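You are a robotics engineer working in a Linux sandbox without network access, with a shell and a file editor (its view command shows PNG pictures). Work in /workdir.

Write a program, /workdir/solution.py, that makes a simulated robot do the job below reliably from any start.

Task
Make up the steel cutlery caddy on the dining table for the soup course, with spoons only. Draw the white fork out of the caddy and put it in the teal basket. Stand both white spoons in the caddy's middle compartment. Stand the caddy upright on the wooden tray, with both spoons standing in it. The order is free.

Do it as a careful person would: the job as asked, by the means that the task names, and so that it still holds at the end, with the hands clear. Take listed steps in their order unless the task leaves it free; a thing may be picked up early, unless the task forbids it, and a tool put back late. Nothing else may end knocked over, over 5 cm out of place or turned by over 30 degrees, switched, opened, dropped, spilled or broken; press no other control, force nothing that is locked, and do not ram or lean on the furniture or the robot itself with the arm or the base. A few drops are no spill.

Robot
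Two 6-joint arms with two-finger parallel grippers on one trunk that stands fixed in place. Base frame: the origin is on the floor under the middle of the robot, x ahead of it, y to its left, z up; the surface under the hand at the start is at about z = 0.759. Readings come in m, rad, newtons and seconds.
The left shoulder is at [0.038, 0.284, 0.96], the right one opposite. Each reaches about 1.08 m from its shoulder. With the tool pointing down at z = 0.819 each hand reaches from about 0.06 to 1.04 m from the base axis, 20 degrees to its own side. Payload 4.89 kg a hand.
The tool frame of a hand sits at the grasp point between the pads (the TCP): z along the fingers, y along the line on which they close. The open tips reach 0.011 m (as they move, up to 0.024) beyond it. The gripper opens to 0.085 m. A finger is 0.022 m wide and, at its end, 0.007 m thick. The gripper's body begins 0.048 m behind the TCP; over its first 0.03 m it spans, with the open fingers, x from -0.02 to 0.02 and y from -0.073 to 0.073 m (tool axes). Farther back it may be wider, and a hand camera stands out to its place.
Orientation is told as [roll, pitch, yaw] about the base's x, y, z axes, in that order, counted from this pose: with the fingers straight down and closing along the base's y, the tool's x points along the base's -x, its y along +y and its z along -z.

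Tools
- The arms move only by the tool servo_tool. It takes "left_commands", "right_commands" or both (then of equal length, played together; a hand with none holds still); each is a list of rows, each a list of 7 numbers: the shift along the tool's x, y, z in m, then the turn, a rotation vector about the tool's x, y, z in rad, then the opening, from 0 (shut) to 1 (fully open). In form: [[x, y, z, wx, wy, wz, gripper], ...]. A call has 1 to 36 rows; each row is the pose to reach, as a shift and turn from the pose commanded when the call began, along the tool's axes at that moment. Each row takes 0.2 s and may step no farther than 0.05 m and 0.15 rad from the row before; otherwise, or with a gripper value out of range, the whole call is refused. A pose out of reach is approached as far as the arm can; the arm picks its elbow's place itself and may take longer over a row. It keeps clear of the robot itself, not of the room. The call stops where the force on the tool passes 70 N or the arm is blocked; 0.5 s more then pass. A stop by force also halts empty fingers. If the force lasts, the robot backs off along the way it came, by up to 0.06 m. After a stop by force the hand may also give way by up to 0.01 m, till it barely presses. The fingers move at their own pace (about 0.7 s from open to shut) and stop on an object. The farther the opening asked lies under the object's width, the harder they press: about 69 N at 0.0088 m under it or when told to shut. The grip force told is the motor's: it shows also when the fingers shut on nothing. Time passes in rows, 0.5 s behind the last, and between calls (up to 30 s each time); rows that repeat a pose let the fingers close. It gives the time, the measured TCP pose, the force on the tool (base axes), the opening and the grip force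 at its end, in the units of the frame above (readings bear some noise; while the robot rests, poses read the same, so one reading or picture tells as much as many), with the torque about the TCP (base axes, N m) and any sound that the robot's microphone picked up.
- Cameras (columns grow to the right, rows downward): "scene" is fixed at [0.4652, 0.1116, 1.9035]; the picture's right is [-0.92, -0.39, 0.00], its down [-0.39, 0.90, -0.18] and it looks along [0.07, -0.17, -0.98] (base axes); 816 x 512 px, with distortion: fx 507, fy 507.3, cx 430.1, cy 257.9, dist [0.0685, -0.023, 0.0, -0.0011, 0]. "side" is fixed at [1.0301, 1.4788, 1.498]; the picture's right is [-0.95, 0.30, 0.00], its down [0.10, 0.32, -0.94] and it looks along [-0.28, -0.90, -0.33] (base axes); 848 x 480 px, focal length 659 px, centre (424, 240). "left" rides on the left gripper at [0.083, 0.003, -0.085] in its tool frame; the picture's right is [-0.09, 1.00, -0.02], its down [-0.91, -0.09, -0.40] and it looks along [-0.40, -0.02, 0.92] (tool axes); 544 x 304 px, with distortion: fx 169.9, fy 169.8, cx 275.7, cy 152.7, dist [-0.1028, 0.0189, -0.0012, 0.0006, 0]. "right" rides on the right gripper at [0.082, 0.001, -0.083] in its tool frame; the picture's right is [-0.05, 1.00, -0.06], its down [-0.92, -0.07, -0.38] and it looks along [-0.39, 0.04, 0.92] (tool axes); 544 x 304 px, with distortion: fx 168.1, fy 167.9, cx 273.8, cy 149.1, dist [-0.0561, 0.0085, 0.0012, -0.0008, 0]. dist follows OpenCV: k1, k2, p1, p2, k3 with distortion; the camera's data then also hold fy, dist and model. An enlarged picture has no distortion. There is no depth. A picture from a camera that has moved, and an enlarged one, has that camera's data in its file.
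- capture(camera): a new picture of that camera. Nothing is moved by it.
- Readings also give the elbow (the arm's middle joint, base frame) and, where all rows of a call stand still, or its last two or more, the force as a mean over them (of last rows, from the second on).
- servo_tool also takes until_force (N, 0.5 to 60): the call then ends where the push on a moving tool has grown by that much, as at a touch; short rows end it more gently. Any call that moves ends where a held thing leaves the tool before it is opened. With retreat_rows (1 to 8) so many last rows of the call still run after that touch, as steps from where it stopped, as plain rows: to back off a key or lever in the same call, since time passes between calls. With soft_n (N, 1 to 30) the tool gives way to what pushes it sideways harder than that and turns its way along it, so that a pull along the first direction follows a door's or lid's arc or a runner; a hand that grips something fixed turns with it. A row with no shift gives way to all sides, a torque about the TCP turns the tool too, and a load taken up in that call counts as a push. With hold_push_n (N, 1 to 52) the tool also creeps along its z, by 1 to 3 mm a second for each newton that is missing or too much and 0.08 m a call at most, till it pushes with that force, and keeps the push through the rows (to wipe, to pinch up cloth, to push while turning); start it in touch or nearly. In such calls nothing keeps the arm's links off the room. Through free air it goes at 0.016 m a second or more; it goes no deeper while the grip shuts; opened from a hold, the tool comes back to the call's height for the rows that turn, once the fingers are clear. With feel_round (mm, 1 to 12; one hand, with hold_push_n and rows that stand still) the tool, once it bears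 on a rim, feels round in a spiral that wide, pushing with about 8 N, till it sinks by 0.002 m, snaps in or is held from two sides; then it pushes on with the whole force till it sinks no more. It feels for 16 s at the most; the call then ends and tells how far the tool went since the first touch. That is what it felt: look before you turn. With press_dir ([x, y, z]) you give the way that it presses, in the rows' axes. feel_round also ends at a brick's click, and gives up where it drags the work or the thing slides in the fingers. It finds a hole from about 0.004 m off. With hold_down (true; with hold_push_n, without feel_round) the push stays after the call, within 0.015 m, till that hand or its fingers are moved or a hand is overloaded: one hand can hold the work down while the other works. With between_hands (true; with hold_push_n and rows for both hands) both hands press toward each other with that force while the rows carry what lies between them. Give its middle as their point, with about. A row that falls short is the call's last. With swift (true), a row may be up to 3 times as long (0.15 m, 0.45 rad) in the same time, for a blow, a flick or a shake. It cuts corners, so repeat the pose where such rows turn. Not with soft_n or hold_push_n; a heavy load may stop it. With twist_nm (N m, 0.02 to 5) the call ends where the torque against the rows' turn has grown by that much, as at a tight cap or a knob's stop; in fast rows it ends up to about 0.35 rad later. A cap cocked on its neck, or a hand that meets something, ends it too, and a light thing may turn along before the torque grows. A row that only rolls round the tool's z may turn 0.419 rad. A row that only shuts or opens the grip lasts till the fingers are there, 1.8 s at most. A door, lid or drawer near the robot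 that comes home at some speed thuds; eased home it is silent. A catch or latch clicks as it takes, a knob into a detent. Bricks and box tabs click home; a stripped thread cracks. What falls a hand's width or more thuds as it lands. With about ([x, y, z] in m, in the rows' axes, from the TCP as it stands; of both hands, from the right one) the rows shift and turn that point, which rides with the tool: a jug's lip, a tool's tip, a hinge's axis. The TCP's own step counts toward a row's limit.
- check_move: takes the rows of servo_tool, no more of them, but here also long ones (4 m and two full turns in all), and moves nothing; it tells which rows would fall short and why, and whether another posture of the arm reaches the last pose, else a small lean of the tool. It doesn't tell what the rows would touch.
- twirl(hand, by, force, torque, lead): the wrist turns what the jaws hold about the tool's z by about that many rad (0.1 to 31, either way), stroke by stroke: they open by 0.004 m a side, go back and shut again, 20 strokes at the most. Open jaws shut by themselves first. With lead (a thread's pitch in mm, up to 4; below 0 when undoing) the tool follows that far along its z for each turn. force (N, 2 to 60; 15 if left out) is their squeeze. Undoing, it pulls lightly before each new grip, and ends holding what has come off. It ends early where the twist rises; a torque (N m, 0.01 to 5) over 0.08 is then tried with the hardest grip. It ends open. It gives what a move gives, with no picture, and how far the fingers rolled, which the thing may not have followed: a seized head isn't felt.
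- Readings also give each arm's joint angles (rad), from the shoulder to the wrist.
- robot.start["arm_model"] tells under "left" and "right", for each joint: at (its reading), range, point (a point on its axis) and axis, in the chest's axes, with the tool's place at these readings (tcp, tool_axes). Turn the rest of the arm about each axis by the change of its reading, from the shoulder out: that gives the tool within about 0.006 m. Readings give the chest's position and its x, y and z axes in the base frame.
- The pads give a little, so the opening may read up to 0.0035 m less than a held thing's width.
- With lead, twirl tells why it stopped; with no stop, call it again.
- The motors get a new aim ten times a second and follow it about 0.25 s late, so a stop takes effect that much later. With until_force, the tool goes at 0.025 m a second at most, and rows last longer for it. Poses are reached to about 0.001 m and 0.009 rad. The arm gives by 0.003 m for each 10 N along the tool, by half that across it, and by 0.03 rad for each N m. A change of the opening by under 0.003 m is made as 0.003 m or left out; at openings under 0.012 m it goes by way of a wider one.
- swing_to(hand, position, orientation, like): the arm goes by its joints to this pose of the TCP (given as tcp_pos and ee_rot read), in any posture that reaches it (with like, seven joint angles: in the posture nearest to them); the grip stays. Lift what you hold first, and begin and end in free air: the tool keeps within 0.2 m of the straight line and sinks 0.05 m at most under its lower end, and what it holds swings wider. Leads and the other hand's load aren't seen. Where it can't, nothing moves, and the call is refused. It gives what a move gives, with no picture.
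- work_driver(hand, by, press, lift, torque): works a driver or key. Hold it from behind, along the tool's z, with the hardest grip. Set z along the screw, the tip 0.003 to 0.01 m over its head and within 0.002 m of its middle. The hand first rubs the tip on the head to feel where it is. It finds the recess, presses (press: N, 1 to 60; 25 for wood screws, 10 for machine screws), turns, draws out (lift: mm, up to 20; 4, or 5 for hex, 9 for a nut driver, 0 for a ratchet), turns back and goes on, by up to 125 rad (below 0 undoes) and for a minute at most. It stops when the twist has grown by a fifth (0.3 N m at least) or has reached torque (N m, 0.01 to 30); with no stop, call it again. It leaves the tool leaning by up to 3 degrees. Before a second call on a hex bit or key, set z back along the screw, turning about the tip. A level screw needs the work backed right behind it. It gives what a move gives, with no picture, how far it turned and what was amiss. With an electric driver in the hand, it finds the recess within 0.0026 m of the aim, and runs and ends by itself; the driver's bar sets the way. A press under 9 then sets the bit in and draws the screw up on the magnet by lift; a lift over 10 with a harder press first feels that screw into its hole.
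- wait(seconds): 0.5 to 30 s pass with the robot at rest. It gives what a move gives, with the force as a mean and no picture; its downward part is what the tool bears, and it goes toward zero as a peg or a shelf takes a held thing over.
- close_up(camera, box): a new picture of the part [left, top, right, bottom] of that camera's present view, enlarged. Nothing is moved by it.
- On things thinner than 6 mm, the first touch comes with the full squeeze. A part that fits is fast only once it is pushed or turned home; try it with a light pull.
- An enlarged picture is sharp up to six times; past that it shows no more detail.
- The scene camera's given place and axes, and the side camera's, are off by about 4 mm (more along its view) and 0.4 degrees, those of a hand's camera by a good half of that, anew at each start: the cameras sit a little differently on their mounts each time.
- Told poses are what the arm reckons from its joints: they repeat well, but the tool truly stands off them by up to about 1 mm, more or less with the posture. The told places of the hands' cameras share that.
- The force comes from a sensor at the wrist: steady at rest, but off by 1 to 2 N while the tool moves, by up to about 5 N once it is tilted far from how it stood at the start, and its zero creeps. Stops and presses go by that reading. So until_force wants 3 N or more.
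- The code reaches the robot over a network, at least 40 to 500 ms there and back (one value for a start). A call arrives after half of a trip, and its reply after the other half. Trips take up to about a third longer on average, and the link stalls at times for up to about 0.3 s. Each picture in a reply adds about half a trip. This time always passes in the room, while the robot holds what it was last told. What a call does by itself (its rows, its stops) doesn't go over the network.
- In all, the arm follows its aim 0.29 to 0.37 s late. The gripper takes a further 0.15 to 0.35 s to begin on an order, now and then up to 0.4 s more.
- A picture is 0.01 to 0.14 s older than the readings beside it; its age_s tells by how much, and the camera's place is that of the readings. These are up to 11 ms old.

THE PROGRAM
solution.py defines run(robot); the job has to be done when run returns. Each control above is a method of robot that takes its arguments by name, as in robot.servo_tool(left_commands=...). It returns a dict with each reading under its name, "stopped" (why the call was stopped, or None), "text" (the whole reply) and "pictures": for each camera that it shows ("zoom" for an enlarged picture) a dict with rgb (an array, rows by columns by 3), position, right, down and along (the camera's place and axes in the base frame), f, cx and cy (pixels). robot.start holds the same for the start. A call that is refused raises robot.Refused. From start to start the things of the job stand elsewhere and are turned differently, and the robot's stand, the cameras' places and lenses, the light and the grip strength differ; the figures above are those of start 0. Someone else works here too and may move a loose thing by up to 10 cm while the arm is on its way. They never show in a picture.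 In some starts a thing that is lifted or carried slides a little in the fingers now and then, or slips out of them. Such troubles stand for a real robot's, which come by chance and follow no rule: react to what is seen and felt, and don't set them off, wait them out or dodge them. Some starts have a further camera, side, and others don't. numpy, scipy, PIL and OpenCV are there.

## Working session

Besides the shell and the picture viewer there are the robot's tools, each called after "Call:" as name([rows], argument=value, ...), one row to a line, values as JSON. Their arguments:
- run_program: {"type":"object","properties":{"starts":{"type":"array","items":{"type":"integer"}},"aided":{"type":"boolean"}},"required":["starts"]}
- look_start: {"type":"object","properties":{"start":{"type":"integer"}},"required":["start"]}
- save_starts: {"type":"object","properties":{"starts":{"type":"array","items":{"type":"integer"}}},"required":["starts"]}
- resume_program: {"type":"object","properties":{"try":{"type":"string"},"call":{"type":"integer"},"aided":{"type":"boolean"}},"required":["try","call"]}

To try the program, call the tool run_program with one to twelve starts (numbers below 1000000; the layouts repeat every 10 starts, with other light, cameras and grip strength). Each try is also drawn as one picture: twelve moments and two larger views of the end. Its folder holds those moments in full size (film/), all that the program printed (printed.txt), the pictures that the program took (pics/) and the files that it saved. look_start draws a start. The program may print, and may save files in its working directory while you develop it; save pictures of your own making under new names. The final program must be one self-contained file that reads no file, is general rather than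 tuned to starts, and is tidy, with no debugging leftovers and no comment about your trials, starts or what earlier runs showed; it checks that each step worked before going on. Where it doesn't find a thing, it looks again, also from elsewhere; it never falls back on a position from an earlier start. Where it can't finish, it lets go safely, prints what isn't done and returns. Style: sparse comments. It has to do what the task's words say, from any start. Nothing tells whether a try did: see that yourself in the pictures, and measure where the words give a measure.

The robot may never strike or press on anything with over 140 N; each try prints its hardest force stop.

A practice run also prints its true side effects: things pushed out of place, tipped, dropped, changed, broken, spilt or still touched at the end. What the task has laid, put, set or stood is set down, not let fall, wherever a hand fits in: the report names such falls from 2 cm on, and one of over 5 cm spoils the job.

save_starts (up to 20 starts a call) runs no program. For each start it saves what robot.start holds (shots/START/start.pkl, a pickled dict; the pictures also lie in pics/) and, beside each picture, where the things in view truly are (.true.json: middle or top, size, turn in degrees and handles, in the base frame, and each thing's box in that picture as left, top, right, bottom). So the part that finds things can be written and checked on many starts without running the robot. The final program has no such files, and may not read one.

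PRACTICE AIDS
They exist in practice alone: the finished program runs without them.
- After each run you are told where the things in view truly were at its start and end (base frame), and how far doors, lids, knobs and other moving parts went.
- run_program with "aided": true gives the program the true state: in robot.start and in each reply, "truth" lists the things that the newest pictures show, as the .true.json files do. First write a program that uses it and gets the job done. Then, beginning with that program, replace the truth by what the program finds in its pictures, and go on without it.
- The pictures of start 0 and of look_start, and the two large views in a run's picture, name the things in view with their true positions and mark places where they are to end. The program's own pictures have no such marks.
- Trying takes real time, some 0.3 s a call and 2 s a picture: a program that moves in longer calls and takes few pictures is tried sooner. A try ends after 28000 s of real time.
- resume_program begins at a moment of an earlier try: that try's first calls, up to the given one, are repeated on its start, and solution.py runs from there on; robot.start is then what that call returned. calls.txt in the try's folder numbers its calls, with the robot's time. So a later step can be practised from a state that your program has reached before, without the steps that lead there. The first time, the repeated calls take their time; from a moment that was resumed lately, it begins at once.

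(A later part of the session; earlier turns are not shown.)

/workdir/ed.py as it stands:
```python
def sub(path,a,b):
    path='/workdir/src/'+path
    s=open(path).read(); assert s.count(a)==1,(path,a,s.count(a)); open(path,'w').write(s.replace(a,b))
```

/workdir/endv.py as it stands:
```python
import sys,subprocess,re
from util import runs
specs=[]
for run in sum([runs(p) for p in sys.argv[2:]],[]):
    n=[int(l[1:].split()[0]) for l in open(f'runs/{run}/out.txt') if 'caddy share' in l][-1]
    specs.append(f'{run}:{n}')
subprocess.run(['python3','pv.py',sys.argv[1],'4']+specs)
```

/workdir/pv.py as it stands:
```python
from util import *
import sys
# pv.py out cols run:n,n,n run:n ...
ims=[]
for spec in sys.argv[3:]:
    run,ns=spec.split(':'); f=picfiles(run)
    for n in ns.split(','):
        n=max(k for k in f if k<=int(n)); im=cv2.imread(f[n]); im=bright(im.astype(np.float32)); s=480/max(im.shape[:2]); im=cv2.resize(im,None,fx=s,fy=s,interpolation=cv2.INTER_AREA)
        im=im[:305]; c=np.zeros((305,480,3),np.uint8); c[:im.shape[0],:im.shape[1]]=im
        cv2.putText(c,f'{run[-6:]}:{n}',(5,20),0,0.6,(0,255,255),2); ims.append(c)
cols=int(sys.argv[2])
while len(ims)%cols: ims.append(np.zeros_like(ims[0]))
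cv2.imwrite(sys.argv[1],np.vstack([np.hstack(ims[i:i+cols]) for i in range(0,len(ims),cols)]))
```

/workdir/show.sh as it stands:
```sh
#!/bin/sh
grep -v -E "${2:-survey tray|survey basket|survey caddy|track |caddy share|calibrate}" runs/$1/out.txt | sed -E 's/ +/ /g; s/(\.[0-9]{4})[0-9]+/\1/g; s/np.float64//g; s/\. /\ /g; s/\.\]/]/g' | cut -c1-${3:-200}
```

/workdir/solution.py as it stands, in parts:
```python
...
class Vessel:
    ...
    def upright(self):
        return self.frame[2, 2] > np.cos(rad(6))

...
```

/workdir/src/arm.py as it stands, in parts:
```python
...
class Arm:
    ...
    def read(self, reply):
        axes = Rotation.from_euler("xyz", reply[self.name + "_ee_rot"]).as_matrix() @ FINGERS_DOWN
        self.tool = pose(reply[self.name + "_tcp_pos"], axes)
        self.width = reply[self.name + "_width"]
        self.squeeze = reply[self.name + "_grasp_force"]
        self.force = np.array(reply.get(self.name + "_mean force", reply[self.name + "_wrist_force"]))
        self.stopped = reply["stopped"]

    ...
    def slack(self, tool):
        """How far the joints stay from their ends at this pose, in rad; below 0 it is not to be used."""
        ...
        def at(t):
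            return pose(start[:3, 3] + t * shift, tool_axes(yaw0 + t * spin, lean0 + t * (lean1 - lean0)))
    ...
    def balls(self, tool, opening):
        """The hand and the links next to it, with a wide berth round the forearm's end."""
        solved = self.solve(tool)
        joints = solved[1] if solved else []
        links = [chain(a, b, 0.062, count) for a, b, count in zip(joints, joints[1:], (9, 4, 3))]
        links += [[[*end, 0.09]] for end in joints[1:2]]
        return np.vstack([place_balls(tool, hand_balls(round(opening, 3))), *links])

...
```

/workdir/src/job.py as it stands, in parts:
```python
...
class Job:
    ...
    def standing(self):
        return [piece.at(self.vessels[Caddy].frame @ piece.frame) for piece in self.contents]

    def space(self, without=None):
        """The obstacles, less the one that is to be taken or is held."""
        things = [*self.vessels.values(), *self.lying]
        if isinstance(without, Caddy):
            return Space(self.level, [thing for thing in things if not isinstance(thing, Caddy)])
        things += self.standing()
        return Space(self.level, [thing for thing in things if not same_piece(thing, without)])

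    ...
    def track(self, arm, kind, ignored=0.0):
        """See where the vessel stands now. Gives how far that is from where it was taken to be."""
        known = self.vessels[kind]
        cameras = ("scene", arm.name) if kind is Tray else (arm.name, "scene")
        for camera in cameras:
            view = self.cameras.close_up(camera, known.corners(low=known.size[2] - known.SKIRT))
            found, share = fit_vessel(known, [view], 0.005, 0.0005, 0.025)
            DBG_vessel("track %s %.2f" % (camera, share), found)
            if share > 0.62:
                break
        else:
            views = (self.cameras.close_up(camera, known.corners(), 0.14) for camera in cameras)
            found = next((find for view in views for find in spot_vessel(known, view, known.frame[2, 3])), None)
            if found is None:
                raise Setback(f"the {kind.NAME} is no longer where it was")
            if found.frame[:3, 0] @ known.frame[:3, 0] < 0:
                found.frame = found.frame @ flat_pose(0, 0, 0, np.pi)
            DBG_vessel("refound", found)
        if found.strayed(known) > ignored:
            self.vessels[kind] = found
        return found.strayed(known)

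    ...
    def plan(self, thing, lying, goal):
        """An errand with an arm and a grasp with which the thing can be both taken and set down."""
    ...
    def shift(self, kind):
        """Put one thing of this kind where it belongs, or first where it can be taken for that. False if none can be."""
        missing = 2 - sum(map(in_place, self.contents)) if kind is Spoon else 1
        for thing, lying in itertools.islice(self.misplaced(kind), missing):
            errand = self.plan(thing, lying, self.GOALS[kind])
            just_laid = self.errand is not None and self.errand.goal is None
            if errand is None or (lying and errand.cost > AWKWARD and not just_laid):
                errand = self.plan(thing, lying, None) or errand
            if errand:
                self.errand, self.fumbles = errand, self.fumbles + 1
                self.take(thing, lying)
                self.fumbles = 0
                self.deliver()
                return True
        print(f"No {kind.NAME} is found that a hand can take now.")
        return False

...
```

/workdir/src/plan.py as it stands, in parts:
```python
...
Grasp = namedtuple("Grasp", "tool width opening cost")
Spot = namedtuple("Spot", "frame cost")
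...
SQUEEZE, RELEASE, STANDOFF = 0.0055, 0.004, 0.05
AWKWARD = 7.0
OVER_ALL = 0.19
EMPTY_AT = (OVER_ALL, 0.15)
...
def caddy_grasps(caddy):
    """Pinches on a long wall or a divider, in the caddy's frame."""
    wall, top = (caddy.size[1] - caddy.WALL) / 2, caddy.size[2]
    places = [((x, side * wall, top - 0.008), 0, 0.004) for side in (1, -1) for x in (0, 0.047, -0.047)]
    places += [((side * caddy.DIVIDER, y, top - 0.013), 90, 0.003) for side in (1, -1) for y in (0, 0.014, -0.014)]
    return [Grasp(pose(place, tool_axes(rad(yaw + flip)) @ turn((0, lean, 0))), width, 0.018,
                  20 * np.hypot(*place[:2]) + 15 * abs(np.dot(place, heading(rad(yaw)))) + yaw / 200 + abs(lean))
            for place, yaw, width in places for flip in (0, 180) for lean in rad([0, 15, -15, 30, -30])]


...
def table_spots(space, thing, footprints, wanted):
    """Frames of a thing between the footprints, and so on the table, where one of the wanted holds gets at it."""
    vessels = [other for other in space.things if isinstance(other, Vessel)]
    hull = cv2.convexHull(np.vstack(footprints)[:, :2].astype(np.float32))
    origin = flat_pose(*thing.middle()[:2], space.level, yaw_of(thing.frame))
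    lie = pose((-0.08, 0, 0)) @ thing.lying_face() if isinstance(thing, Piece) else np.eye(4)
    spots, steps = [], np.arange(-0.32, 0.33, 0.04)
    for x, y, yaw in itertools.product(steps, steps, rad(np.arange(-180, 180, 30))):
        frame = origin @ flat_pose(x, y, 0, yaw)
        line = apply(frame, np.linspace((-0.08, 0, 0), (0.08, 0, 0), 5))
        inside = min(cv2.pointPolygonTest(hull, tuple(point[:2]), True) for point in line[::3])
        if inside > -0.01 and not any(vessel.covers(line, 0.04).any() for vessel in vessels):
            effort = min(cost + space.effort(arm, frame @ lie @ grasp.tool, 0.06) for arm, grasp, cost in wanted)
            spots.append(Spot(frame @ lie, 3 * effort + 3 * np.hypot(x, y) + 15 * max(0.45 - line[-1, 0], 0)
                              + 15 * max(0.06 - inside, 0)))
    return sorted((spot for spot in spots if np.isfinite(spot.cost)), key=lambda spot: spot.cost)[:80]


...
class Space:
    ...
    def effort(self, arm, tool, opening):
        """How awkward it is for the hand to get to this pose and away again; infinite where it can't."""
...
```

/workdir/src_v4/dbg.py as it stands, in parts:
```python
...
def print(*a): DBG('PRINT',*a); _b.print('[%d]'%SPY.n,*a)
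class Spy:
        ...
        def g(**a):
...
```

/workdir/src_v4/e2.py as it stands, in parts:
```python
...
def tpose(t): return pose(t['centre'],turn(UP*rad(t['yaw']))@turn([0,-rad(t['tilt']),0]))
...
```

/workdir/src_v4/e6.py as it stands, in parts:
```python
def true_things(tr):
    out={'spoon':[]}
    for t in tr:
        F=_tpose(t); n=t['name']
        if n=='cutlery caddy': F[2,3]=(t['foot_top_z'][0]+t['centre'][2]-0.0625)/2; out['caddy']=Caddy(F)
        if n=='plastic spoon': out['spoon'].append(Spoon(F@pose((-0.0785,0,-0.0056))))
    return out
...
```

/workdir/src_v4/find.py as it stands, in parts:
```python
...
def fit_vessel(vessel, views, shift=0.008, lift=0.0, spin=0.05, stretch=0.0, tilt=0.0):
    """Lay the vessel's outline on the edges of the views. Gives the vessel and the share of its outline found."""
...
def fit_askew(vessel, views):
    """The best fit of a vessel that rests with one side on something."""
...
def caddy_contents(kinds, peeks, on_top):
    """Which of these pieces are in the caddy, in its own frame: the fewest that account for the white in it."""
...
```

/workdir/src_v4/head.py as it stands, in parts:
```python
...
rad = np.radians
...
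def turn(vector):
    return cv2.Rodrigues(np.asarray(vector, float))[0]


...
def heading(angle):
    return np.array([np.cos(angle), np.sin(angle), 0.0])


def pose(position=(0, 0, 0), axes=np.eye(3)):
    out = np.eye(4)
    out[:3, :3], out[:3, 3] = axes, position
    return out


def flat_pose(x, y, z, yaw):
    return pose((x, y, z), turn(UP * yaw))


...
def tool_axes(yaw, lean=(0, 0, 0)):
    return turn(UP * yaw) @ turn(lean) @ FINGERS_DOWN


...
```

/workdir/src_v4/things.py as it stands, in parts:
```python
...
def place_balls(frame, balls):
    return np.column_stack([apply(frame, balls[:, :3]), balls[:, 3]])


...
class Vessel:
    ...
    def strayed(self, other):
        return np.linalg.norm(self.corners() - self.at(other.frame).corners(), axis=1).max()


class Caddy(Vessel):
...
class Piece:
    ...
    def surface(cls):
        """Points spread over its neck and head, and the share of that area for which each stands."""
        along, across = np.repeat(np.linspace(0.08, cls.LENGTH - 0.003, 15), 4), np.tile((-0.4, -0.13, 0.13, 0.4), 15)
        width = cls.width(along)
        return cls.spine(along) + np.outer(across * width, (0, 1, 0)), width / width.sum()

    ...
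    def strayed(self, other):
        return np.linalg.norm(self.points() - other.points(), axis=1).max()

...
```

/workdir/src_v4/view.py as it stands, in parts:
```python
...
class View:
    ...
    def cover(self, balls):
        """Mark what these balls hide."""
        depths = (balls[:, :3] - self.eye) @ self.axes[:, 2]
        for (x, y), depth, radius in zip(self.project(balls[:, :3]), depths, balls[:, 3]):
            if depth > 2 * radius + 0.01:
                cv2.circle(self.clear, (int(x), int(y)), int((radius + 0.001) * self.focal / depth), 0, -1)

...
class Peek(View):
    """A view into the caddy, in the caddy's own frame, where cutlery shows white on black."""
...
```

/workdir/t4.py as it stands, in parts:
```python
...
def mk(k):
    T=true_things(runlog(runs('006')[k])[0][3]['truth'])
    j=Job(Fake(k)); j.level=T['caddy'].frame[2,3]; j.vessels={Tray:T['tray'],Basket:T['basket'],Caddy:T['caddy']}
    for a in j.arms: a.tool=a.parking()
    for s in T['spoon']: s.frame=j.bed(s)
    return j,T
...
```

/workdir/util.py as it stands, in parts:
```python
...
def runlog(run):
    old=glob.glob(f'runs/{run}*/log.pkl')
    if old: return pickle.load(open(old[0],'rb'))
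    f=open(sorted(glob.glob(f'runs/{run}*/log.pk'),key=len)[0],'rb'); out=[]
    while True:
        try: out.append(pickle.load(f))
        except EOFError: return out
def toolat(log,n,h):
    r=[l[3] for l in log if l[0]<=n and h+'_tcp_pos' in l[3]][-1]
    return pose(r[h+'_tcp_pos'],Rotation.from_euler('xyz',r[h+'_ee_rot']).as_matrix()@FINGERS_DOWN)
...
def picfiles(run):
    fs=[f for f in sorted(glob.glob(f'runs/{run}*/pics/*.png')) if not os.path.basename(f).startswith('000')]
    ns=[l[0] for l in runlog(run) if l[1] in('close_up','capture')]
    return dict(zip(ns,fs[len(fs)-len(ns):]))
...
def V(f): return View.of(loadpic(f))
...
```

```bash
cd /workdir && cat > t24.py <<'E'
exec(open('t4.py').read().split("if __name__")[0])
import sys
for run,n,views,tr in (('020_start152',398,(394,398),()),('020_start157',307,(304,307),(313,314))):
    log=runlog(run); f=picfiles(run)
    print(run,[k for k in f if n-10<k<=n+8])
    rep=[l[3] for l in log if l[0]<=n and l[3].get('truth') and l[1]!='close_up'][-1]
    print([t for t in rep['truth'] if 'cutlery' in t['name']])
E
python3 t24.py; python3 pv.py v/a.png 3 020_start152:392,395,398 020_start157:301,304,307,313,314,316
```

```text
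020_start152 [389, 390, 391, 392, 395, 398, 401, 402, 403, 404, 405]
[{'name': 'cutlery caddy', 'centre': [0.958, -0.165, 0.852], 'size': [0.184, 0.09, 0.125], 'yaw': 32.0, 'tilt': 12, 'foot_top_z': [0.769, 0.935]}]
020_start157 [298, 299, 300, 301, 304, 307, 310, 313, 314, 315]
[{'name': 'cutlery caddy', 'centre': [0.794, 0.115, 0.862], 'size': [0.184, 0.09, 0.125], 'yaw': 12.0, 'tilt': 18, 'foot_top_z': [0.774, 0.951]}]
```

View /workdir/v/a.png

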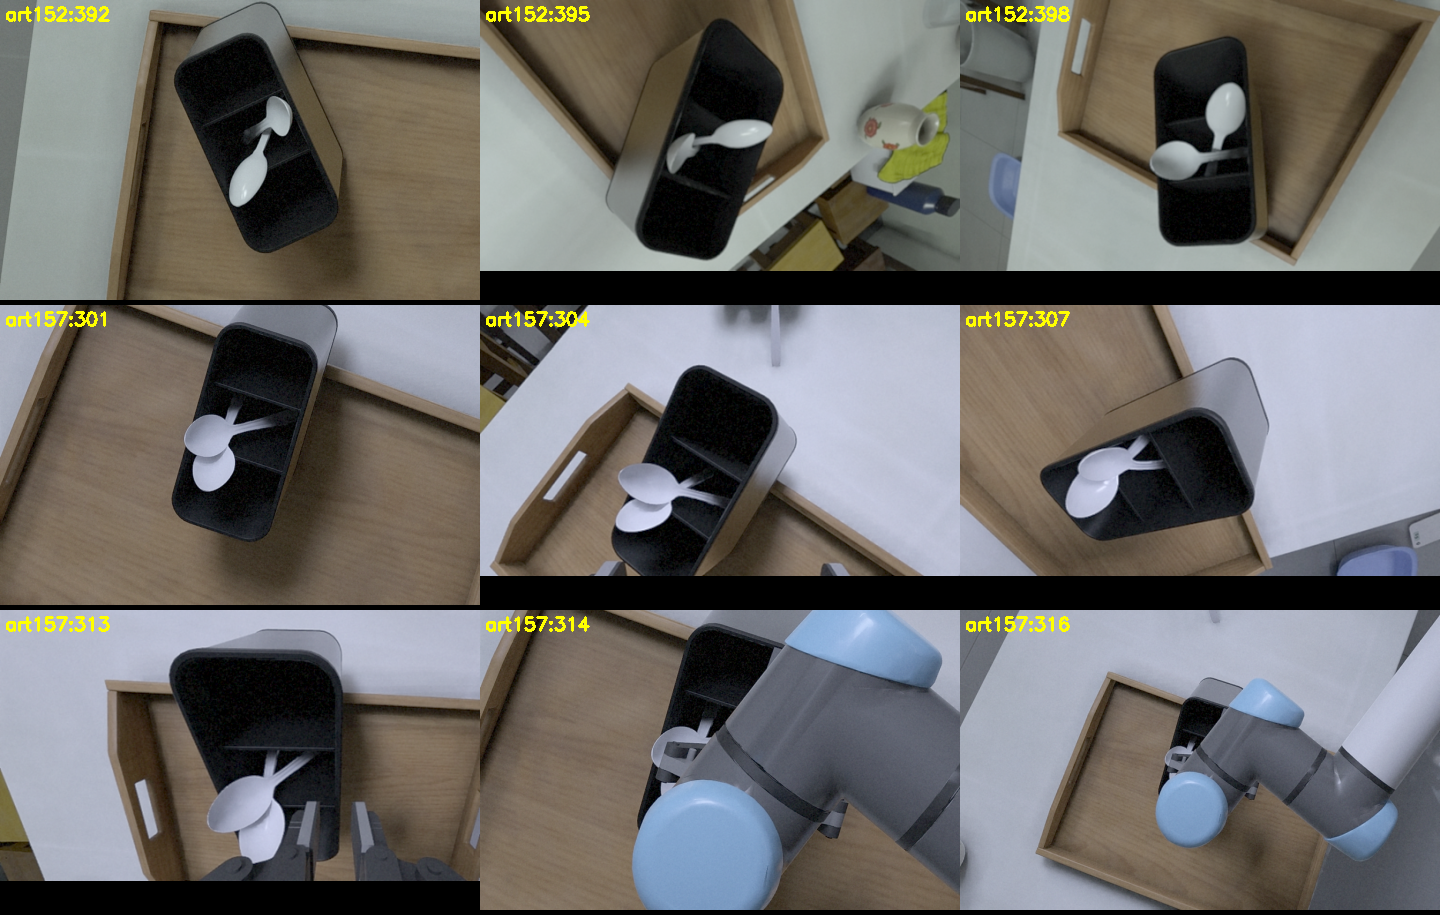

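```bash
cd /workdir && cat > t24.py <<'E'
exec(open('t4.py').read().split("if __name__")[0])
import sys
for run,n,vs,tr,h in (('020_start152',398,(395,398),(),'right'),('020_start157',307,(304,307),(313,314),'left')):
    log=runlog(run); f=picfiles(run)
    rep=[l[3] for l in log if l[0]<=n and l[3].get('truth') and l[1]!='close_up'][-1]
    T=true_things(rep['truth']); T0=true_things(log[0][3]['truth'])
    j,_=mk(int(run[-1])); j.level=T0['caddy'].frame[2,3]
    views=[V(f[k]) for k in vs]
    t=[t for t in rep['truth'] if 'cutlery' in t['name']][0]
    C=Caddy(tpose(t)@pose((0,0,-.0625)))
    C,s=fit_askew(C.at(flat_pose(*t['centre'][:2],j.level+.009,rad(t['yaw']))),views); print(run,s,C.frame)
    j.vessels={Tray:T0['tray'],Basket:T0['basket'],Caddy:C}
    j.contents=caddy_contents([Spoon,Spoon],[Peek(v,fit_vessel(C,[v],0.006,0.002,0.02)[0]) for v in views],[])
    for k in tr:
        v=V(f[k]); a=j.arms[h=='right']; v.cover(a.balls(toolat(log,k,h),0.018))
        for args in ((0.005,0.0005,0.025),(0.005,0.003,0.025,0,0.03)):
            F,s=fit_vessel(C,[v],*args); print(k,args,s,F.strayed(C))
        for p in j.standing(): v.cover(place_balls(p.frame,np.column_stack([p.surface()[0],np.full(60,0.005)])))
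        F,s=fit_vessel(C,[v],0.005,0.0005,0.025); print(' covered',s,F.strayed(C))
    near=j.space(); G=caddy_grasps(C)
    holds=[(a,g,g.cost+near.effort(a,C.frame@g.tool,g.opening)) for a in j.arms for g in G]
    print('reach',sum(a.slack(C.frame@g.tool)>0 for a,g,c in holds),'holds',[(a.name,(g.tool[:3,3]*1000).round().tolist(),round(c,1)) for a,g,c in holds if np.isfinite(c)])
    print(j.plan(C,False,Tray) is not None)
E
python3 t24.py | cut -c1-1200
```

```text
020_start152 0.6454663386409026 [[ 0.835  -0.5212  0.1764  0.9499]
 [ 0.5293  0.8485  0.0013 -0.1624]
 [-0.1504  0.0922  0.9843  0.7916]
 [ 0.      0.      0.      1.    ]]
contents [1397, 2637] ['0.14', '0.45', '0.16']
contents [234, 1137] ['0.14', '0.32', '0.00']
reach 12 holds []
False
020_start157 0.7297765851183924 [[ 0.9221 -0.2167  0.3205  0.7712]
 [ 0.2011  0.9762  0.0814  0.1071]
 [-0.3305 -0.0106  0.9437  0.8011]
 [ 0.      0.      0.      1.    ]]
contents [2080, 2326] ['0.06', '0.43', '0.25']
contents [840, 1167] ['0.00', '0.36', '0.21']
313 (0.005, 0.0005, 0.025) 0.4452451535217985 0.004843199220887208
313 (0.005, 0.003, 0.025, 0, 0.03) 0.5278300356911164 0.008144405627018271
 covered 0.5355611597432525 0.00514058351009231
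314 (0.005, 0.0005, 0.025) 0.653614108187669 0.008743797937071229
314 (0.005, 0.003, 0.025, 0, 0.03) 0.657231972945394 0.009158946263090334
 covered 0.6197050151478254 0.008835584818049566
reach 74 holds [('left', [0.0, 43.0, 117.0], np.float64(2.0)), ('left', [0.0, 43.0, 117.0], np.float64(2.3)), ('left', [0.0, 43.0, 117.0], np.float64(2.1)), ('left', [0.0, 43.0, 117.0], np.float64(2.4)), ('left', [47.0, 43.0, 117.0], np.float64(6.9)), ('left', [47.0, 43.0, 117.0], np.float64(5.5)), ('left', [47.0, 43.0, 117.0], np.float64(6.9)), ('left', [47.0, 43.0, 117.0], np.float64(5.5)), ('left', [-47.0, 43.0, 117.0], np.float64(2.9)), ('left', [-47.0, 43.0, 117.0], np.float64(5.3)), ('left', [-47.0, 43.0, 117.0], np.float64(2.9)), ('left', [-47.0, 43.0, 117.0], np.float64(5.4)), ('left', [-47.0, -43.0, 117.0], np.float64(5.4)), ('left', [-47.0, -43.0, 117.0], np.float64(5.4))]
plan 2.35 left pad [  4.  43. 101.] tilt -15 roll 0 open 0.018 lean 4 -> 15 slack 0.72 0.75 spot [0. 0. 9.] yaw -90 elev 0 face 1
True
```

```bash
cd /workdir && cat > e_tmp.py <<'E'
from ed import sub
sub('job.py','''            if share > 0.62:
                break
        else:''','''            if share > (0.62 if known.upright() else 0.45):
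                break
        else:''')
sub('plan.py','rad([0, 15, -15, 30, -30])]','rad(np.arange(-45, 46, 15))]')
E
python3 e_tmp.py; python3 t24.py | cut -c1-300 | grep -A2 -e reach; ./build.sh; wc solution.py
```

```text
reach 24 holds [('right', [47.0, 43.0, 117.0], np.float64(4.8))]
plan 6.00 right pad [ 59.  43. 105.] tilt -45 roll 0 open 0.018 lean 37 -> 45 slack 0.18 0.12 spot [35.  0.  9.] yaw 120 elev 0 face 1
True
--
reach 116 holds [('left', [0.0, 43.0, 117.0], np.float64(3.0)), ('left', [0.0, 43.0, 117.0], np.float64(2.3)), ('left', [0.0, 43.0, 117.0], np.float64(2.0)), ('left', [0.0, 43.0, 117.0], np.float64(2.1)), ('left', [0.0, 43.0, 117.0], np.float64(2.4)), ('left', [0.0, 43.0, 117.0], np.float64(3.1)), (
plan 2.35 left pad [  4.  43. 101.] tilt -15 roll 0 open 0.018 lean 4 -> 15 slack 0.72 0.75 spot [0. 0. 9.] yaw -90 elev 0 face 1
True
 1839 10678 92752 solution.py
```

```bash
cd /workdir && cat > e_tmp.py <<'E'
from ed import sub
sub('plan.py','''    return [Grasp(pose(place, tool_axes(rad(yaw + flip)) @ turn((0, lean, 0))), width, 0.018,
                  20 * np.hypot(*place[:2]) + 15 * abs(np.dot(place, heading(rad(yaw)))) + yaw / 200 + abs(lean))
            for place, yaw, width in places for flip in (0, 180) for lean in rad(np.arange(-45, 46, 15))]
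''','''    leans = {0: 0.0, 15: 0.26, -15: 0.26, 30: 0.52, -30: 0.52, 45: 3.0, -45: 3.0}
    return [Grasp(pose(place, tool_axes(rad(yaw + flip)) @ turn((0, rad(lean), 0))), width, 0.018,
                  20 * np.hypot(*place[:2]) + 15 * abs(np.dot(place, heading(rad(yaw)))) + yaw / 200 + cost)
            for place, yaw, width in places for flip in (0, 180) for lean, cost in leans.items()]
''')
sub('plan.py','AWKWARD = 7.0\n','AWKWARD, FORESIGHT = 7.0, 3.0\n')
sub('plan.py','Spot(frame @ lie, 3 * effort + 3 * np.hypot(x, y)','Spot(frame @ lie, FORESIGHT * effort + 3 * np.hypot(x, y)')
sub('job.py','''                errand = self.plan(thing, lying, None) or errand
''','''                detour = self.plan(thing, lying, None)
                if errand is None or (detour and detour.spot.cost / FORESIGHT < errand.cost - 1):
                    errand = detour
''')
E
python3 e_tmp.py; ./t4all.sh > v/t4_after2.txt 2>&1; diff <(grep -v -e gaps -e '^[0-9]*s$' v/t4_after.txt) <(grep -v -e gaps -e '^[0-9]*s$' v/t4_after2.txt); ./build.sh
```

```text
54c54
< plan 3.15 left pad [28 8 97] tilt -0 roll 0 open 0.018 lean 30 -> 30 slack 0.55 0.97 spot [0 0 9] yaw -90 elev 0 face 1
---
> plan 3.14 left pad [28 8 97] tilt -0 roll 0 open 0.018 lean 30 -> 30 slack 0.55 0.97 spot [0 0 9] yaw -90 elev 0 face 1
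```

Call:
run_program(starts=[160,161,162,163,164,165,166,167,168,169,153,154])

```text
start 160: the program ran to its end; ended at 714 s after 356 calls; force stops 0; side effects: none; picture: runs/021_start160/film.png
truly, at the start (base frame, m): plastic fork middle [0.586, -0.031, 0.847], turned -11.0 degrees; slotted basket middle [0.442, -0.295, 0.817], turned 130.0 degrees; plastic spoon middle [0.293, -0.051, 0.765], turned -99.0 degrees; middle caddy compartment top [0.596, 0.03, 0.769], turned -116.0 degrees; plastic spoon middle [0.419, 0.171, 0.765], turned -139.0 degrees; cutlery caddy middle [0.596, 0.03, 0.822], turned -116.0 degrees; tray top [0.861, 0.034, 0.768], turned 89.0 degrees
truly, at the end (base frame, m): plastic fork middle [0.427, -0.281, 0.769], turned -18.0 degrees; slotted basket middle [0.44, -0.295, 0.817], turned 130.0 degrees; plastic spoon middle [0.873, 0.054, 0.849], turned -2.0 degrees; middle caddy compartment top [0.866, 0.068, 0.777], turned 178.0 degrees; plastic spoon middle [0.859, 0.069, 0.849], turned 179.0 degrees; cutlery caddy middle [0.866, 0.068, 0.83], turned 178.0 degrees; tray top [0.861, 0.034, 0.768], turned 89.0 degrees
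[127] Looking again: the spoon has slipped out of the fingers.
[160] Looking again: the spoon has slipped out of the fingers.
[193] Looking again: the spoon has slipped out of the fingers.
[266] Looking again: the spoon has slipped out of the fingers.
[356] Done.

start 161: the program ran to its end; ended at 367 s after 189 calls; force stops 0; side effects: none; picture: runs/021_start161/film.png
truly, at the start (base frame, m): plastic fork middle [0.849, -0.08, 0.848], turned -43.0 degrees; slotted basket middle [0.925, -0.308, 0.817], turned -144.0 degrees; plastic spoon middle [0.522, -0.045, 0.765], turned 142.0 degrees; middle caddy compartment top [0.874, -0.023, 0.769], turned -134.0 degrees; plastic spoon middle [0.701, 0.097, 0.765], turned 136.0 degrees; cutlery caddy middle [0.874, -0.023, 0.822], turned -134.0 degrees; tray top [1.022, 0.229, 0.769], turned -51.0 degrees
truly, at the end (base frame, m): plastic fork middle [0.942, -0.293, 0.77], turned -116.0 degrees; slotted basket middle [0.925, -0.308, 0.817], turned -145.0 degrees; plastic spoon middle [1.023, 0.244, 0.85], turned 56.0 degrees; middle caddy compartment top [1.025, 0.231, 0.779], turned -141.0 degrees; plastic spoon middle [1.044, 0.219, 0.85], turned 33.0 degrees; cutlery caddy middle [1.025, 0.231, 0.832], turned -141.0 degrees; tray top [1.022, 0.229, 0.769], turned -51.0 degrees
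[189] Done.

start 162: the program ran to its end; ended at 550 s after 266 calls; force stops 0; side effects: plastic fork was let fall 2 cm into its place; picture: runs/021_start162/film.png
truly, at the start (base frame, m): plastic fork middle [0.81, -0.191, 0.851], turned 70.0 degrees; slotted basket middle [0.331, -0.214, 0.82], turned 85.0 degrees; plastic spoon middle [0.551, -0.154, 0.768], turned 89.0 degrees; middle caddy compartment top [0.748, -0.19, 0.772], turned -21.0 degrees; plastic spoon middle [0.495, 0.062, 0.768], turned -133.0 degrees; cutlery caddy middle [0.748, -0.19, 0.825], turned -21.0 degrees; tray top [1.022, -0.073, 0.771], turned -90.0 degrees
truly, at the end (base frame, m): plastic fork middle [0.328, -0.234, 0.772], turned 53.0 degrees; slotted basket middle [0.331, -0.214, 0.82], turned 85.0 degrees; plastic spoon middle [1.038, -0.115, 0.852], turned 27.0 degrees; middle caddy compartment top [1.026, -0.108, 0.78], turned -150.0 degrees; plastic spoon middle [1.017, -0.112, 0.851], turned -149.0 degrees; cutlery caddy middle [1.026, -0.108, 0.833], turned -150.0 degrees; tray top [1.022, -0.073, 0.771], turned -90.0 degrees
[80] Looking again: the spoon has slipped out of the fingers.
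[266] Done.

start 163: the program ran to its end; ended at 348 s after 189 calls; force stops 0; side effects: none; picture: runs/021_start163/film.png
truly, at the start (base frame, m): plastic fork middle [0.675, 0.169, 0.843], turned -98.0 degrees; slotted basket middle [0.488, -0.309, 0.813], turned 147.0 degrees; plastic spoon middle [0.564, -0.161, 0.761], turned 169.0 degrees; middle caddy compartment top [0.736, 0.176, 0.765], turned 170.0 degrees; plastic spoon middle [0.423, 0.044, 0.761], turned -115.0 degrees; cutlery caddy middle [0.736, 0.176, 0.818], turned 170.0 degrees; tray top [0.97, -0.19, 0.764], turned 171.0 degrees
truly, at the end (base frame, m): plastic fork middle [0.507, -0.32, 0.766], turned 178.0 degrees; slotted basket middle [0.49, -0.309, 0.813], turned 148.0 degrees; plastic spoon middle [0.897, -0.187, 0.846], turned -105.0 degrees; middle caddy compartment top [0.901, -0.18, 0.774], turned 81.0 degrees; plastic spoon middle [0.921, -0.191, 0.846], turned -95.0 degrees; cutlery caddy middle [0.901, -0.18, 0.827], turned 81.0 degrees; tray top [0.97, -0.19, 0.764], turned 171.0 degrees
[189] Done.

start 164: the program ran to its end; ended at 335 s after 182 calls; force stops 0; side effects: none; picture: runs/021_start164/film.png
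truly, at the start (base frame, m): plastic fork middle [0.709, -0.155, 0.851], turned 18.0 degrees; slotted basket middle [0.528, -0.293, 0.82], turned 104.0 degrees; plastic spoon middle [0.473, 0.044, 0.769], turned -81.0 degrees; middle caddy compartment top [0.671, -0.105, 0.772], turned -72.0 degrees; plastic spoon middle [0.333, 0.13, 0.769], turned 60.0 degrees; cutlery caddy middle [0.671, -0.105, 0.825], turned -72.0 degrees; tray top [0.939, -0.055, 0.772], turned -73.0 degrees
truly, at the end (base frame, m): plastic fork middle [0.529, -0.316, 0.773], turned 69.0 degrees; slotted basket middle [0.526, -0.294, 0.82], turned 104.0 degrees; plastic spoon middle [0.908, -0.045, 0.853], turned -162.0 degrees; middle caddy compartment top [0.92, -0.061, 0.781], turned -163.0 degrees; plastic spoon middle [0.927, -0.058, 0.853], turned 18.0 degrees; cutlery caddy middle [0.92, -0.061, 0.834], turned -163.0 degrees; tray top [0.939, -0.055, 0.772], turned -73.0 degrees
[182] Done.

start 165: the program ran to its end; ended at 400 s after 203 calls; force stops 0; side effects: none; picture: runs/021_start165/film.png
truly, at the start (base frame, m): plastic fork middle [0.635, -0.277, 0.844], turned -53.0 degrees; slotted basket middle [0.559, -0.426, 0.813], turned 15.0 degrees; plastic spoon middle [0.658, 0.089, 0.761], turned -48.0 degrees; middle caddy compartment top [0.669, -0.225, 0.765], turned -143.0 degrees; plastic spoon middle [0.382, 0.142, 0.761], turned 69.0 degrees; cutlery caddy middle [0.669, -0.225, 0.818], turned -143.0 degrees; tray top [1.02, -0.283, 0.764], turned 84.0 degrees
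truly, at the end (base frame, m): plastic fork middle [0.538, -0.429, 0.765], turned -20.0 degrees; slotted basket middle [0.557, -0.424, 0.813], turned 14.0 degrees; plastic spoon middle [1.006, -0.329, 0.845], turned 167.0 degrees; middle caddy compartment top [1.015, -0.317, 0.773], turned 173.0 degrees; plastic spoon middle [1.022, -0.318, 0.845], turned -11.0 degrees; cutlery caddy middle [1.015, -0.317, 0.826], turned 173.0 degrees; tray top [1.02, -0.283, 0.764], turned 84.0 degrees
[154] Looking again: the caddy has slipped out of the fingers.
[203] Done.

start 166: the program ran to its end; ended at 383 s after 188 calls; force stops 0; side effects: none; picture: runs/021_start166/film.png
truly, at the start (base frame, m): plastic fork middle [0.733, -0.066, 0.855], turned 118.0 degrees; slotted basket middle [0.427, -0.164, 0.825], turned 80.0 degrees; plastic spoon middle [0.756, 0.093, 0.773], turned -149.0 degrees; middle caddy compartment top [0.692, -0.103, 0.777], turned 22.0 degrees; plastic spoon middle [0.495, 0.227, 0.773], turned 65.0 degrees; cutlery caddy middle [0.692, -0.103, 0.83], turned 22.0 degrees; tray top [1.029, 0.056, 0.777], turned -87.0 degrees
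truly, at the end (base frame, m): plastic fork middle [0.424, -0.18, 0.778], turned 111.0 degrees; slotted basket middle [0.429, -0.161, 0.825], turned 80.0 degrees; plastic spoon middle [0.959, 0.15, 0.858], turned -90.0 degrees; middle caddy compartment top [0.956, 0.158, 0.787], turned -90.0 degrees; plastic spoon middle [0.973, 0.165, 0.858], turned 88.0 degrees; cutlery caddy middle [0.956, 0.158, 0.84], turned -90.0 degrees; tray top [1.029, 0.057, 0.777], turned -87.0 degrees
[188] Done.

start 167: the program ran to its end; ended at 518 s after 270 calls; force stops 0; side effects: none; picture: runs/021_start167/film.png
truly, at the start (base frame, m): plastic fork middle [0.676, 0.077, 0.853], turned 85.0 degrees; slotted basket middle [0.468, -0.148, 0.822], turned 40.0 degrees; plastic spoon middle [0.567, 0.251, 0.77], turned -92.0 degrees; plastic spoon middle [0.332, 0.205, 0.77], turned -86.0 degrees; cutlery caddy middle [0.616, 0.062, 0.827], turned -5.0 degrees; tray top [0.898, 0.152, 0.774], turned 100.0 degrees
truly, at the end (base frame, m): plastic fork middle [0.452, -0.162, 0.775], turned 70.0 degrees; slotted basket middle [0.468, -0.149, 0.822], turned 40.0 degrees; plastic spoon middle [0.886, 0.171, 0.854], turned -168.0 degrees; middle caddy compartment top [0.898, 0.153, 0.783], turned 10.0 degrees; plastic spoon middle [0.906, 0.154, 0.855], turned 10.0 degrees; cutlery caddy middle [0.898, 0.153, 0.836], turned 10.0 degrees; tray top [0.898, 0.152, 0.774], turned 100.0 degrees
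[113] Looking again: the fingers did not close on the spoon as they should.
[139] Looking again: the fingers did not close on the spoon as they should.
[270] Done.

start 168: the program ran to its end; ended at 454 s after 221 calls; force stops 0; side effects: none; picture: runs/021_start168/film.png
truly, at the start (base frame, m): plastic fork middle [0.559, -0.409, 0.855], turned -81.0 degrees; slotted basket middle [0.346, -0.232, 0.824], turned -132.0 degrees; plastic spoon middle [0.542, 0.011, 0.772], turned 14.0 degrees; middle caddy compartment top [0.613, -0.38, 0.776], turned -172.0 degrees; plastic spoon middle [0.339, -0.022, 0.772], turned -112.0 degrees; cutlery caddy middle [0.613, -0.38, 0.829], turned -172.0 degrees; tray top [0.907, -0.264, 0.775], turned 87.0 degrees
truly, at the end (base frame, m): plastic fork middle [0.329, -0.247, 0.776], turned 15.0 degrees; slotted basket middle [0.346, -0.232, 0.824], turned -132.0 degrees; plastic spoon middle [0.917, -0.261, 0.856], turned 27.0 degrees; middle caddy compartment top [0.911, -0.265, 0.785], turned -153.0 degrees; plastic spoon middle [0.911, -0.282, 0.856], turned -156.0 degrees; cutlery caddy middle [0.911, -0.265, 0.838], turned -153.0 degrees; tray top [0.907, -0.264, 0.775], turned 87.0 degrees
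[221] Done.

start 169: the program ran to its end; ended at 391 s after 220 calls; force stops 0; side effects: none; picture: runs/021_start169/film.png
truly, at the start (base frame, m): plastic fork middle [0.823, -0.189, 0.839], turned -47.0 degrees; slotted basket middle [0.637, -0.21, 0.808], turned -51.0 degrees; plastic spoon middle [0.407, 0.061, 0.756], turned -125.0 degrees; middle caddy compartment top [0.852, -0.134, 0.76], turned -138.0 degrees; plastic spoon middle [0.488, -0.047, 0.756], turned -34.0 degrees; cutlery caddy middle [0.852, -0.134, 0.813], turned -138.0 degrees; tray top [0.81, 0.302, 0.76], turned 8.0 degrees
truly, at the end (base frame, m): plastic fork middle [0.622, -0.19, 0.761], turned -85.0 degrees; slotted basket middle [0.637, -0.209, 0.808], turned -51.0 degrees; plastic spoon middle [0.793, 0.307, 0.84], turned 120.0 degrees; middle caddy compartment top [0.809, 0.302, 0.769], turned -81.0 degrees; plastic spoon middle [0.829, 0.313, 0.841], turned 92.0 degrees; cutlery caddy middle [0.809, 0.302, 0.822], turned -81.0 degrees; tray top [0.81, 0.302, 0.76], turned 8.0 degrees
[220] Done.

start 153: the program ran to its end; ended at 462 s after 218 calls; force stops 0; side effects: none; picture: runs/021_start153/film.png
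truly, at the start (base frame, m): plastic fork middle [0.675, 0.169, 0.843], turned -98.0 degrees; slotted basket middle [0.488, -0.309, 0.813], turned 148.0 degrees; plastic spoon middle [0.564, -0.16, 0.761], turned 169.0 degrees; middle caddy compartment top [0.736, 0.177, 0.765], turned 170.0 degrees; plastic spoon middle [0.423, 0.044, 0.761], turned -115.0 degrees; cutlery caddy middle [0.736, 0.177, 0.818], turned 170.0 degrees; tray top [0.971, -0.19, 0.764], turned 171.0 degrees
truly, at the end (base frame, m): plastic fork middle [0.508, -0.322, 0.766], turned 179.0 degrees; slotted basket middle [0.489, -0.308, 0.813], turned 148.0 degrees; plastic spoon middle [0.914, -0.192, 0.851], turned -100.0 degrees; middle caddy compartment top [0.9, -0.177, 0.774], turned 80.0 degrees; plastic spoon middle [0.898, -0.184, 0.846], turned -100.0 degrees; cutlery caddy middle [0.9, -0.177, 0.827], turned 80.0 degrees; tray top [0.971, -0.19, 0.764], turned 171.0 degrees
[120] Looking again: the spoon has been moved.
[218] Done.

start 154: the program ran to its end; ended at 329 s after 182 calls; force stops 0; side effects: none; picture: runs/021_start154/film.png
truly, at the start (base frame, m): plastic fork middle [0.709, -0.155, 0.851], turned 18.0 degrees; slotted basket middle [0.528, -0.293, 0.82], turned 104.0 degrees; plastic spoon middle [0.473, 0.044, 0.769], turned -81.0 degrees; middle caddy compartment top [0.671, -0.106, 0.772], turned -72.0 degrees; plastic spoon middle [0.333, 0.13, 0.769], turned 60.0 degrees; cutlery caddy middle [0.671, -0.106, 0.825], turned -72.0 degrees; tray top [0.939, -0.056, 0.772], turned -73.0 degrees
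truly, at the end (base frame, m): plastic fork middle [0.528, -0.316, 0.773], turned 71.0 degrees; slotted basket middle [0.527, -0.294, 0.82], turned 104.0 degrees; plastic spoon middle [0.941, -0.036, 0.853], turned 18.0 degrees; middle caddy compartment top [0.939, -0.054, 0.781], turned 18.0 degrees; plastic spoon middle [0.932, -0.056, 0.853], turned -166.0 degrees; cutlery caddy middle [0.939, -0.054, 0.834], turned 18.0 degrees; tray top [0.939, -0.056, 0.772], turned -73.0 degrees
[182] Done.
```

```bash
cd /workdir && grep -c -e "leant on" -e EXC -e REFUSED runs/021*/out.txt | tr '\n' ' '; echo; grep -h "^\[[0-9]* [0-9]*s\]     " runs/021*/out.txt | sed -E 's/^\[[0-9 s]*\] +//; s/[-0-9.]+/N/g' | cut -c1-150 | sort | uniq -c | sort -rn | head -20; python3 endv.py v/a.png 021; ./show.sh 021_start167 "hardest press|contents|across|calibrate|known|survey" 190 | sed -n 18,62p
```

```text
runs/021_start153/out.txt:0 runs/021_start154/out.txt:0 runs/021_start160/out.txt:0 runs/021_start161/out.txt:0 runs/021_start162/out.txt:0 runs/021_start163/out.txt:0 runs/021_start164/out.txt:0 runs/021_start165/out.txt:0 runs/021_start166/out.txt:0 runs/021_start167/out.txt:0 runs/021_start168/out.txt:0 runs/021_start169/out.txt:0 
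     23 servo_tool stopped in row N (left hand): the force on the tool changed by as much as was asked; the commanded pose now lies on the row's line, as far 
     18 servo_tool stopped in row N (right hand): the force on the tool changed by as much as was asked; the commanded pose now lies on the row's line, as far
      3 servo_tool stopped in row N (left hand): the held thing left the tool; the commanded pose is now the measured one
      2 servo_tool heard: thud | stopped in row N (left hand): the held thing left the tool; the commanded pose is now the measured one
      2 check_move right hand would fall short: row N (row N: the arm would meet the robot's body; short by N m and N rad; another posture of the arm reaches 
      1 servo_tool stopped in row N (right hand): the held thing left the tool; the commanded pose is now the measured one
[59 108s] guesses [([0.57, 0.25], (0.94)), ([0.33, 0.21], (0.93)), ([0.92, -0.5], (0.63)), ([0.71, -0.33], (0.63))]
[62 114s] examined spoon m0.86 [0.565 0.2 0.775] tilt 0 up 1.00 
[65 117s] examined spoon m0.86 [0.564 0.2 0.774] tilt -0 up 1.00 
[66 117s] plan 6.11 left pad [90 0 13] tilt 24 roll 0 open 0.023 lean 24 -> 51 slack 0.67 0.54 spot [-4 0 20] yaw 180 elev 75 face 1
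[68 124s] recheck spoon m0.87 [0.564 0.202 0.774] tilt -0 up 1.00 
[70 132s] recheck spoon m0.85 [0.564 0.201 0.774] tilt -0 up 1.00 
[72 138s] at grasp False [ 0.2406 -0.5829 -0.0964] [ 0.8 -1 -0.1]
[73 140s] gripped 0.0106 58.7 0.0096 [ 0.3406 -0.4829 -0.0964] [ 0.86 -0.98 -0.29]
[77 147s] track left 0.95 caddy [0.617 0.061 0.763] 174 
[78 147s] in hand 3 spoon m0.73 [0.641 0.057 1.035] tilt 75 up 0.26 
[83 159s] lowered False -0.0030 [-1.3 0.4 0.1]
[84 159s] gone? [] 0.9777
[85 161s] released 0.0145 0.0146 [-0.97 0.76 1.08]
[100 180s] caddy share 0.8891 0.9202
[100 180s] standing head[ 48 -33 117] foot[66 38 10] spoon m0.75 [0.571 0.099 0.881] tilt 52 up 0.61 
[103 192s] plan 4.99 right pad [87 1 18] tilt 54 roll -6 open 0.017 lean 3 -> 21 slack 1.13 1.01 spot [-4 0 10] yaw 180 elev 75 face 1
[105 197s] track right 0.91 caddy [0.615 0.062 0.763] 175 
[106 197s] recheck spoon m0.79 [0.571 0.1 0.881] tilt 50 up 0.63 
[108 202s] track right 0.90 caddy [0.615 0.062 0.763] 175 
[109 202s] recheck spoon m0.78 [0.571 0.1 0.881] tilt 50 up 0.63 
[111 208s] at grasp False [-0.0198 0.6279 0.125 ] [-0.4 -0.2 -0.1]
[112 210s] gripped 0.0033 0.1 0.0092 [-0.0198 0.6279 0.525 ] [-0.47 -0.14 0.71]
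[113 212s] PRINT Looking again: the fingers did not close on the spoon as they should.
[128 232s] caddy share 0.8891 0.9215
[128 232s] standing head[ 47 -33 117] foot[67 37 10] spoon m0.75 [0.573 0.1 0.881] tilt 52 up 0.61 
[129 232s] plan 15.03 left pad [116 -0 12] tilt 66 roll 6 open 0.048 lean 16 -> 9 slack 0.92 0.99 spot [-4 0 10] yaw 180 elev 75 face 1
[131 242s] track left 0.93 caddy [0.616 0.061 0.764] 174 
[132 242s] recheck spoon m0.81 [0.573 0.099 0.882] tilt 51 up 0.62 
[134 246s] track left 0.91 caddy [0.616 0.061 0.764] 174 
[135 246s] recheck spoon m0.80 [0.573 0.099 0.882] tilt 50 up 0.63 
[137 253s] at grasp False [-0.0121 -0.0945 -0.0892] [-0.6 -1 0.2]
[138 258s] gripped 0.029 0.0 0.0347 [-0.2121 -0.0945 -0.1892] [-0.91 -0.27 0.34]
[139 260s] PRINT Looking again: the fingers did not close on the spoon as they should.
[154 278s] caddy share 0.8781 0.5339
[154 278s] standing head[ 54 34 118] foot[ 61 -38 10] spoon m0.63 [0.533 0.033 0.882] tilt 52 up 0.61 
[154 278s] guesses [([0.33, 0.21], (0.94)), ([0.71, -0.33], (0.62)), ([0.92, -0.5], (0.62)), ([0.2, -0.43], (0.6))]
[157 293s] examined spoon m0.82 [0.334 0.154 0.774] tilt 0 up 1.00 
[160 296s] examined spoon m0.83 [0.334 0.154 0.774] tilt -0 up 1.00 
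[161 296s] plan 3.96 left pad [87 0 13] tilt 48 roll 0 open 0.023 lean 48 -> 30 slack 0.52 0.61 spot [-4 0 10] yaw 180 elev 78 face 1
[164 305s] recheck spoon m0.89 [0.334 0.154 0.774] tilt -1 up 1.00 
[166 313s] recheck spoon m0.85 [0.334 0.154 0.774] tilt -1 up 1.00 
[168 319s] servo_tool stopped in row 8 (left hand): the force on the tool changed by as much as was asked; the commanded pose now lies on the row's line, as far along as the tool got
[168 319s] at grasp True [-0.1436 -0.6779 0.112 ] [ 1 -1.3 0.4]
[170 323s] gripped 0.0106 58.1 0.0096 [-0.1436 -0.4779 1.112 ] [ 0.71 -1.38 -0.65]
[174 331s] track left 0.88 caddy [0.586 0.067 0.764] 180 
```

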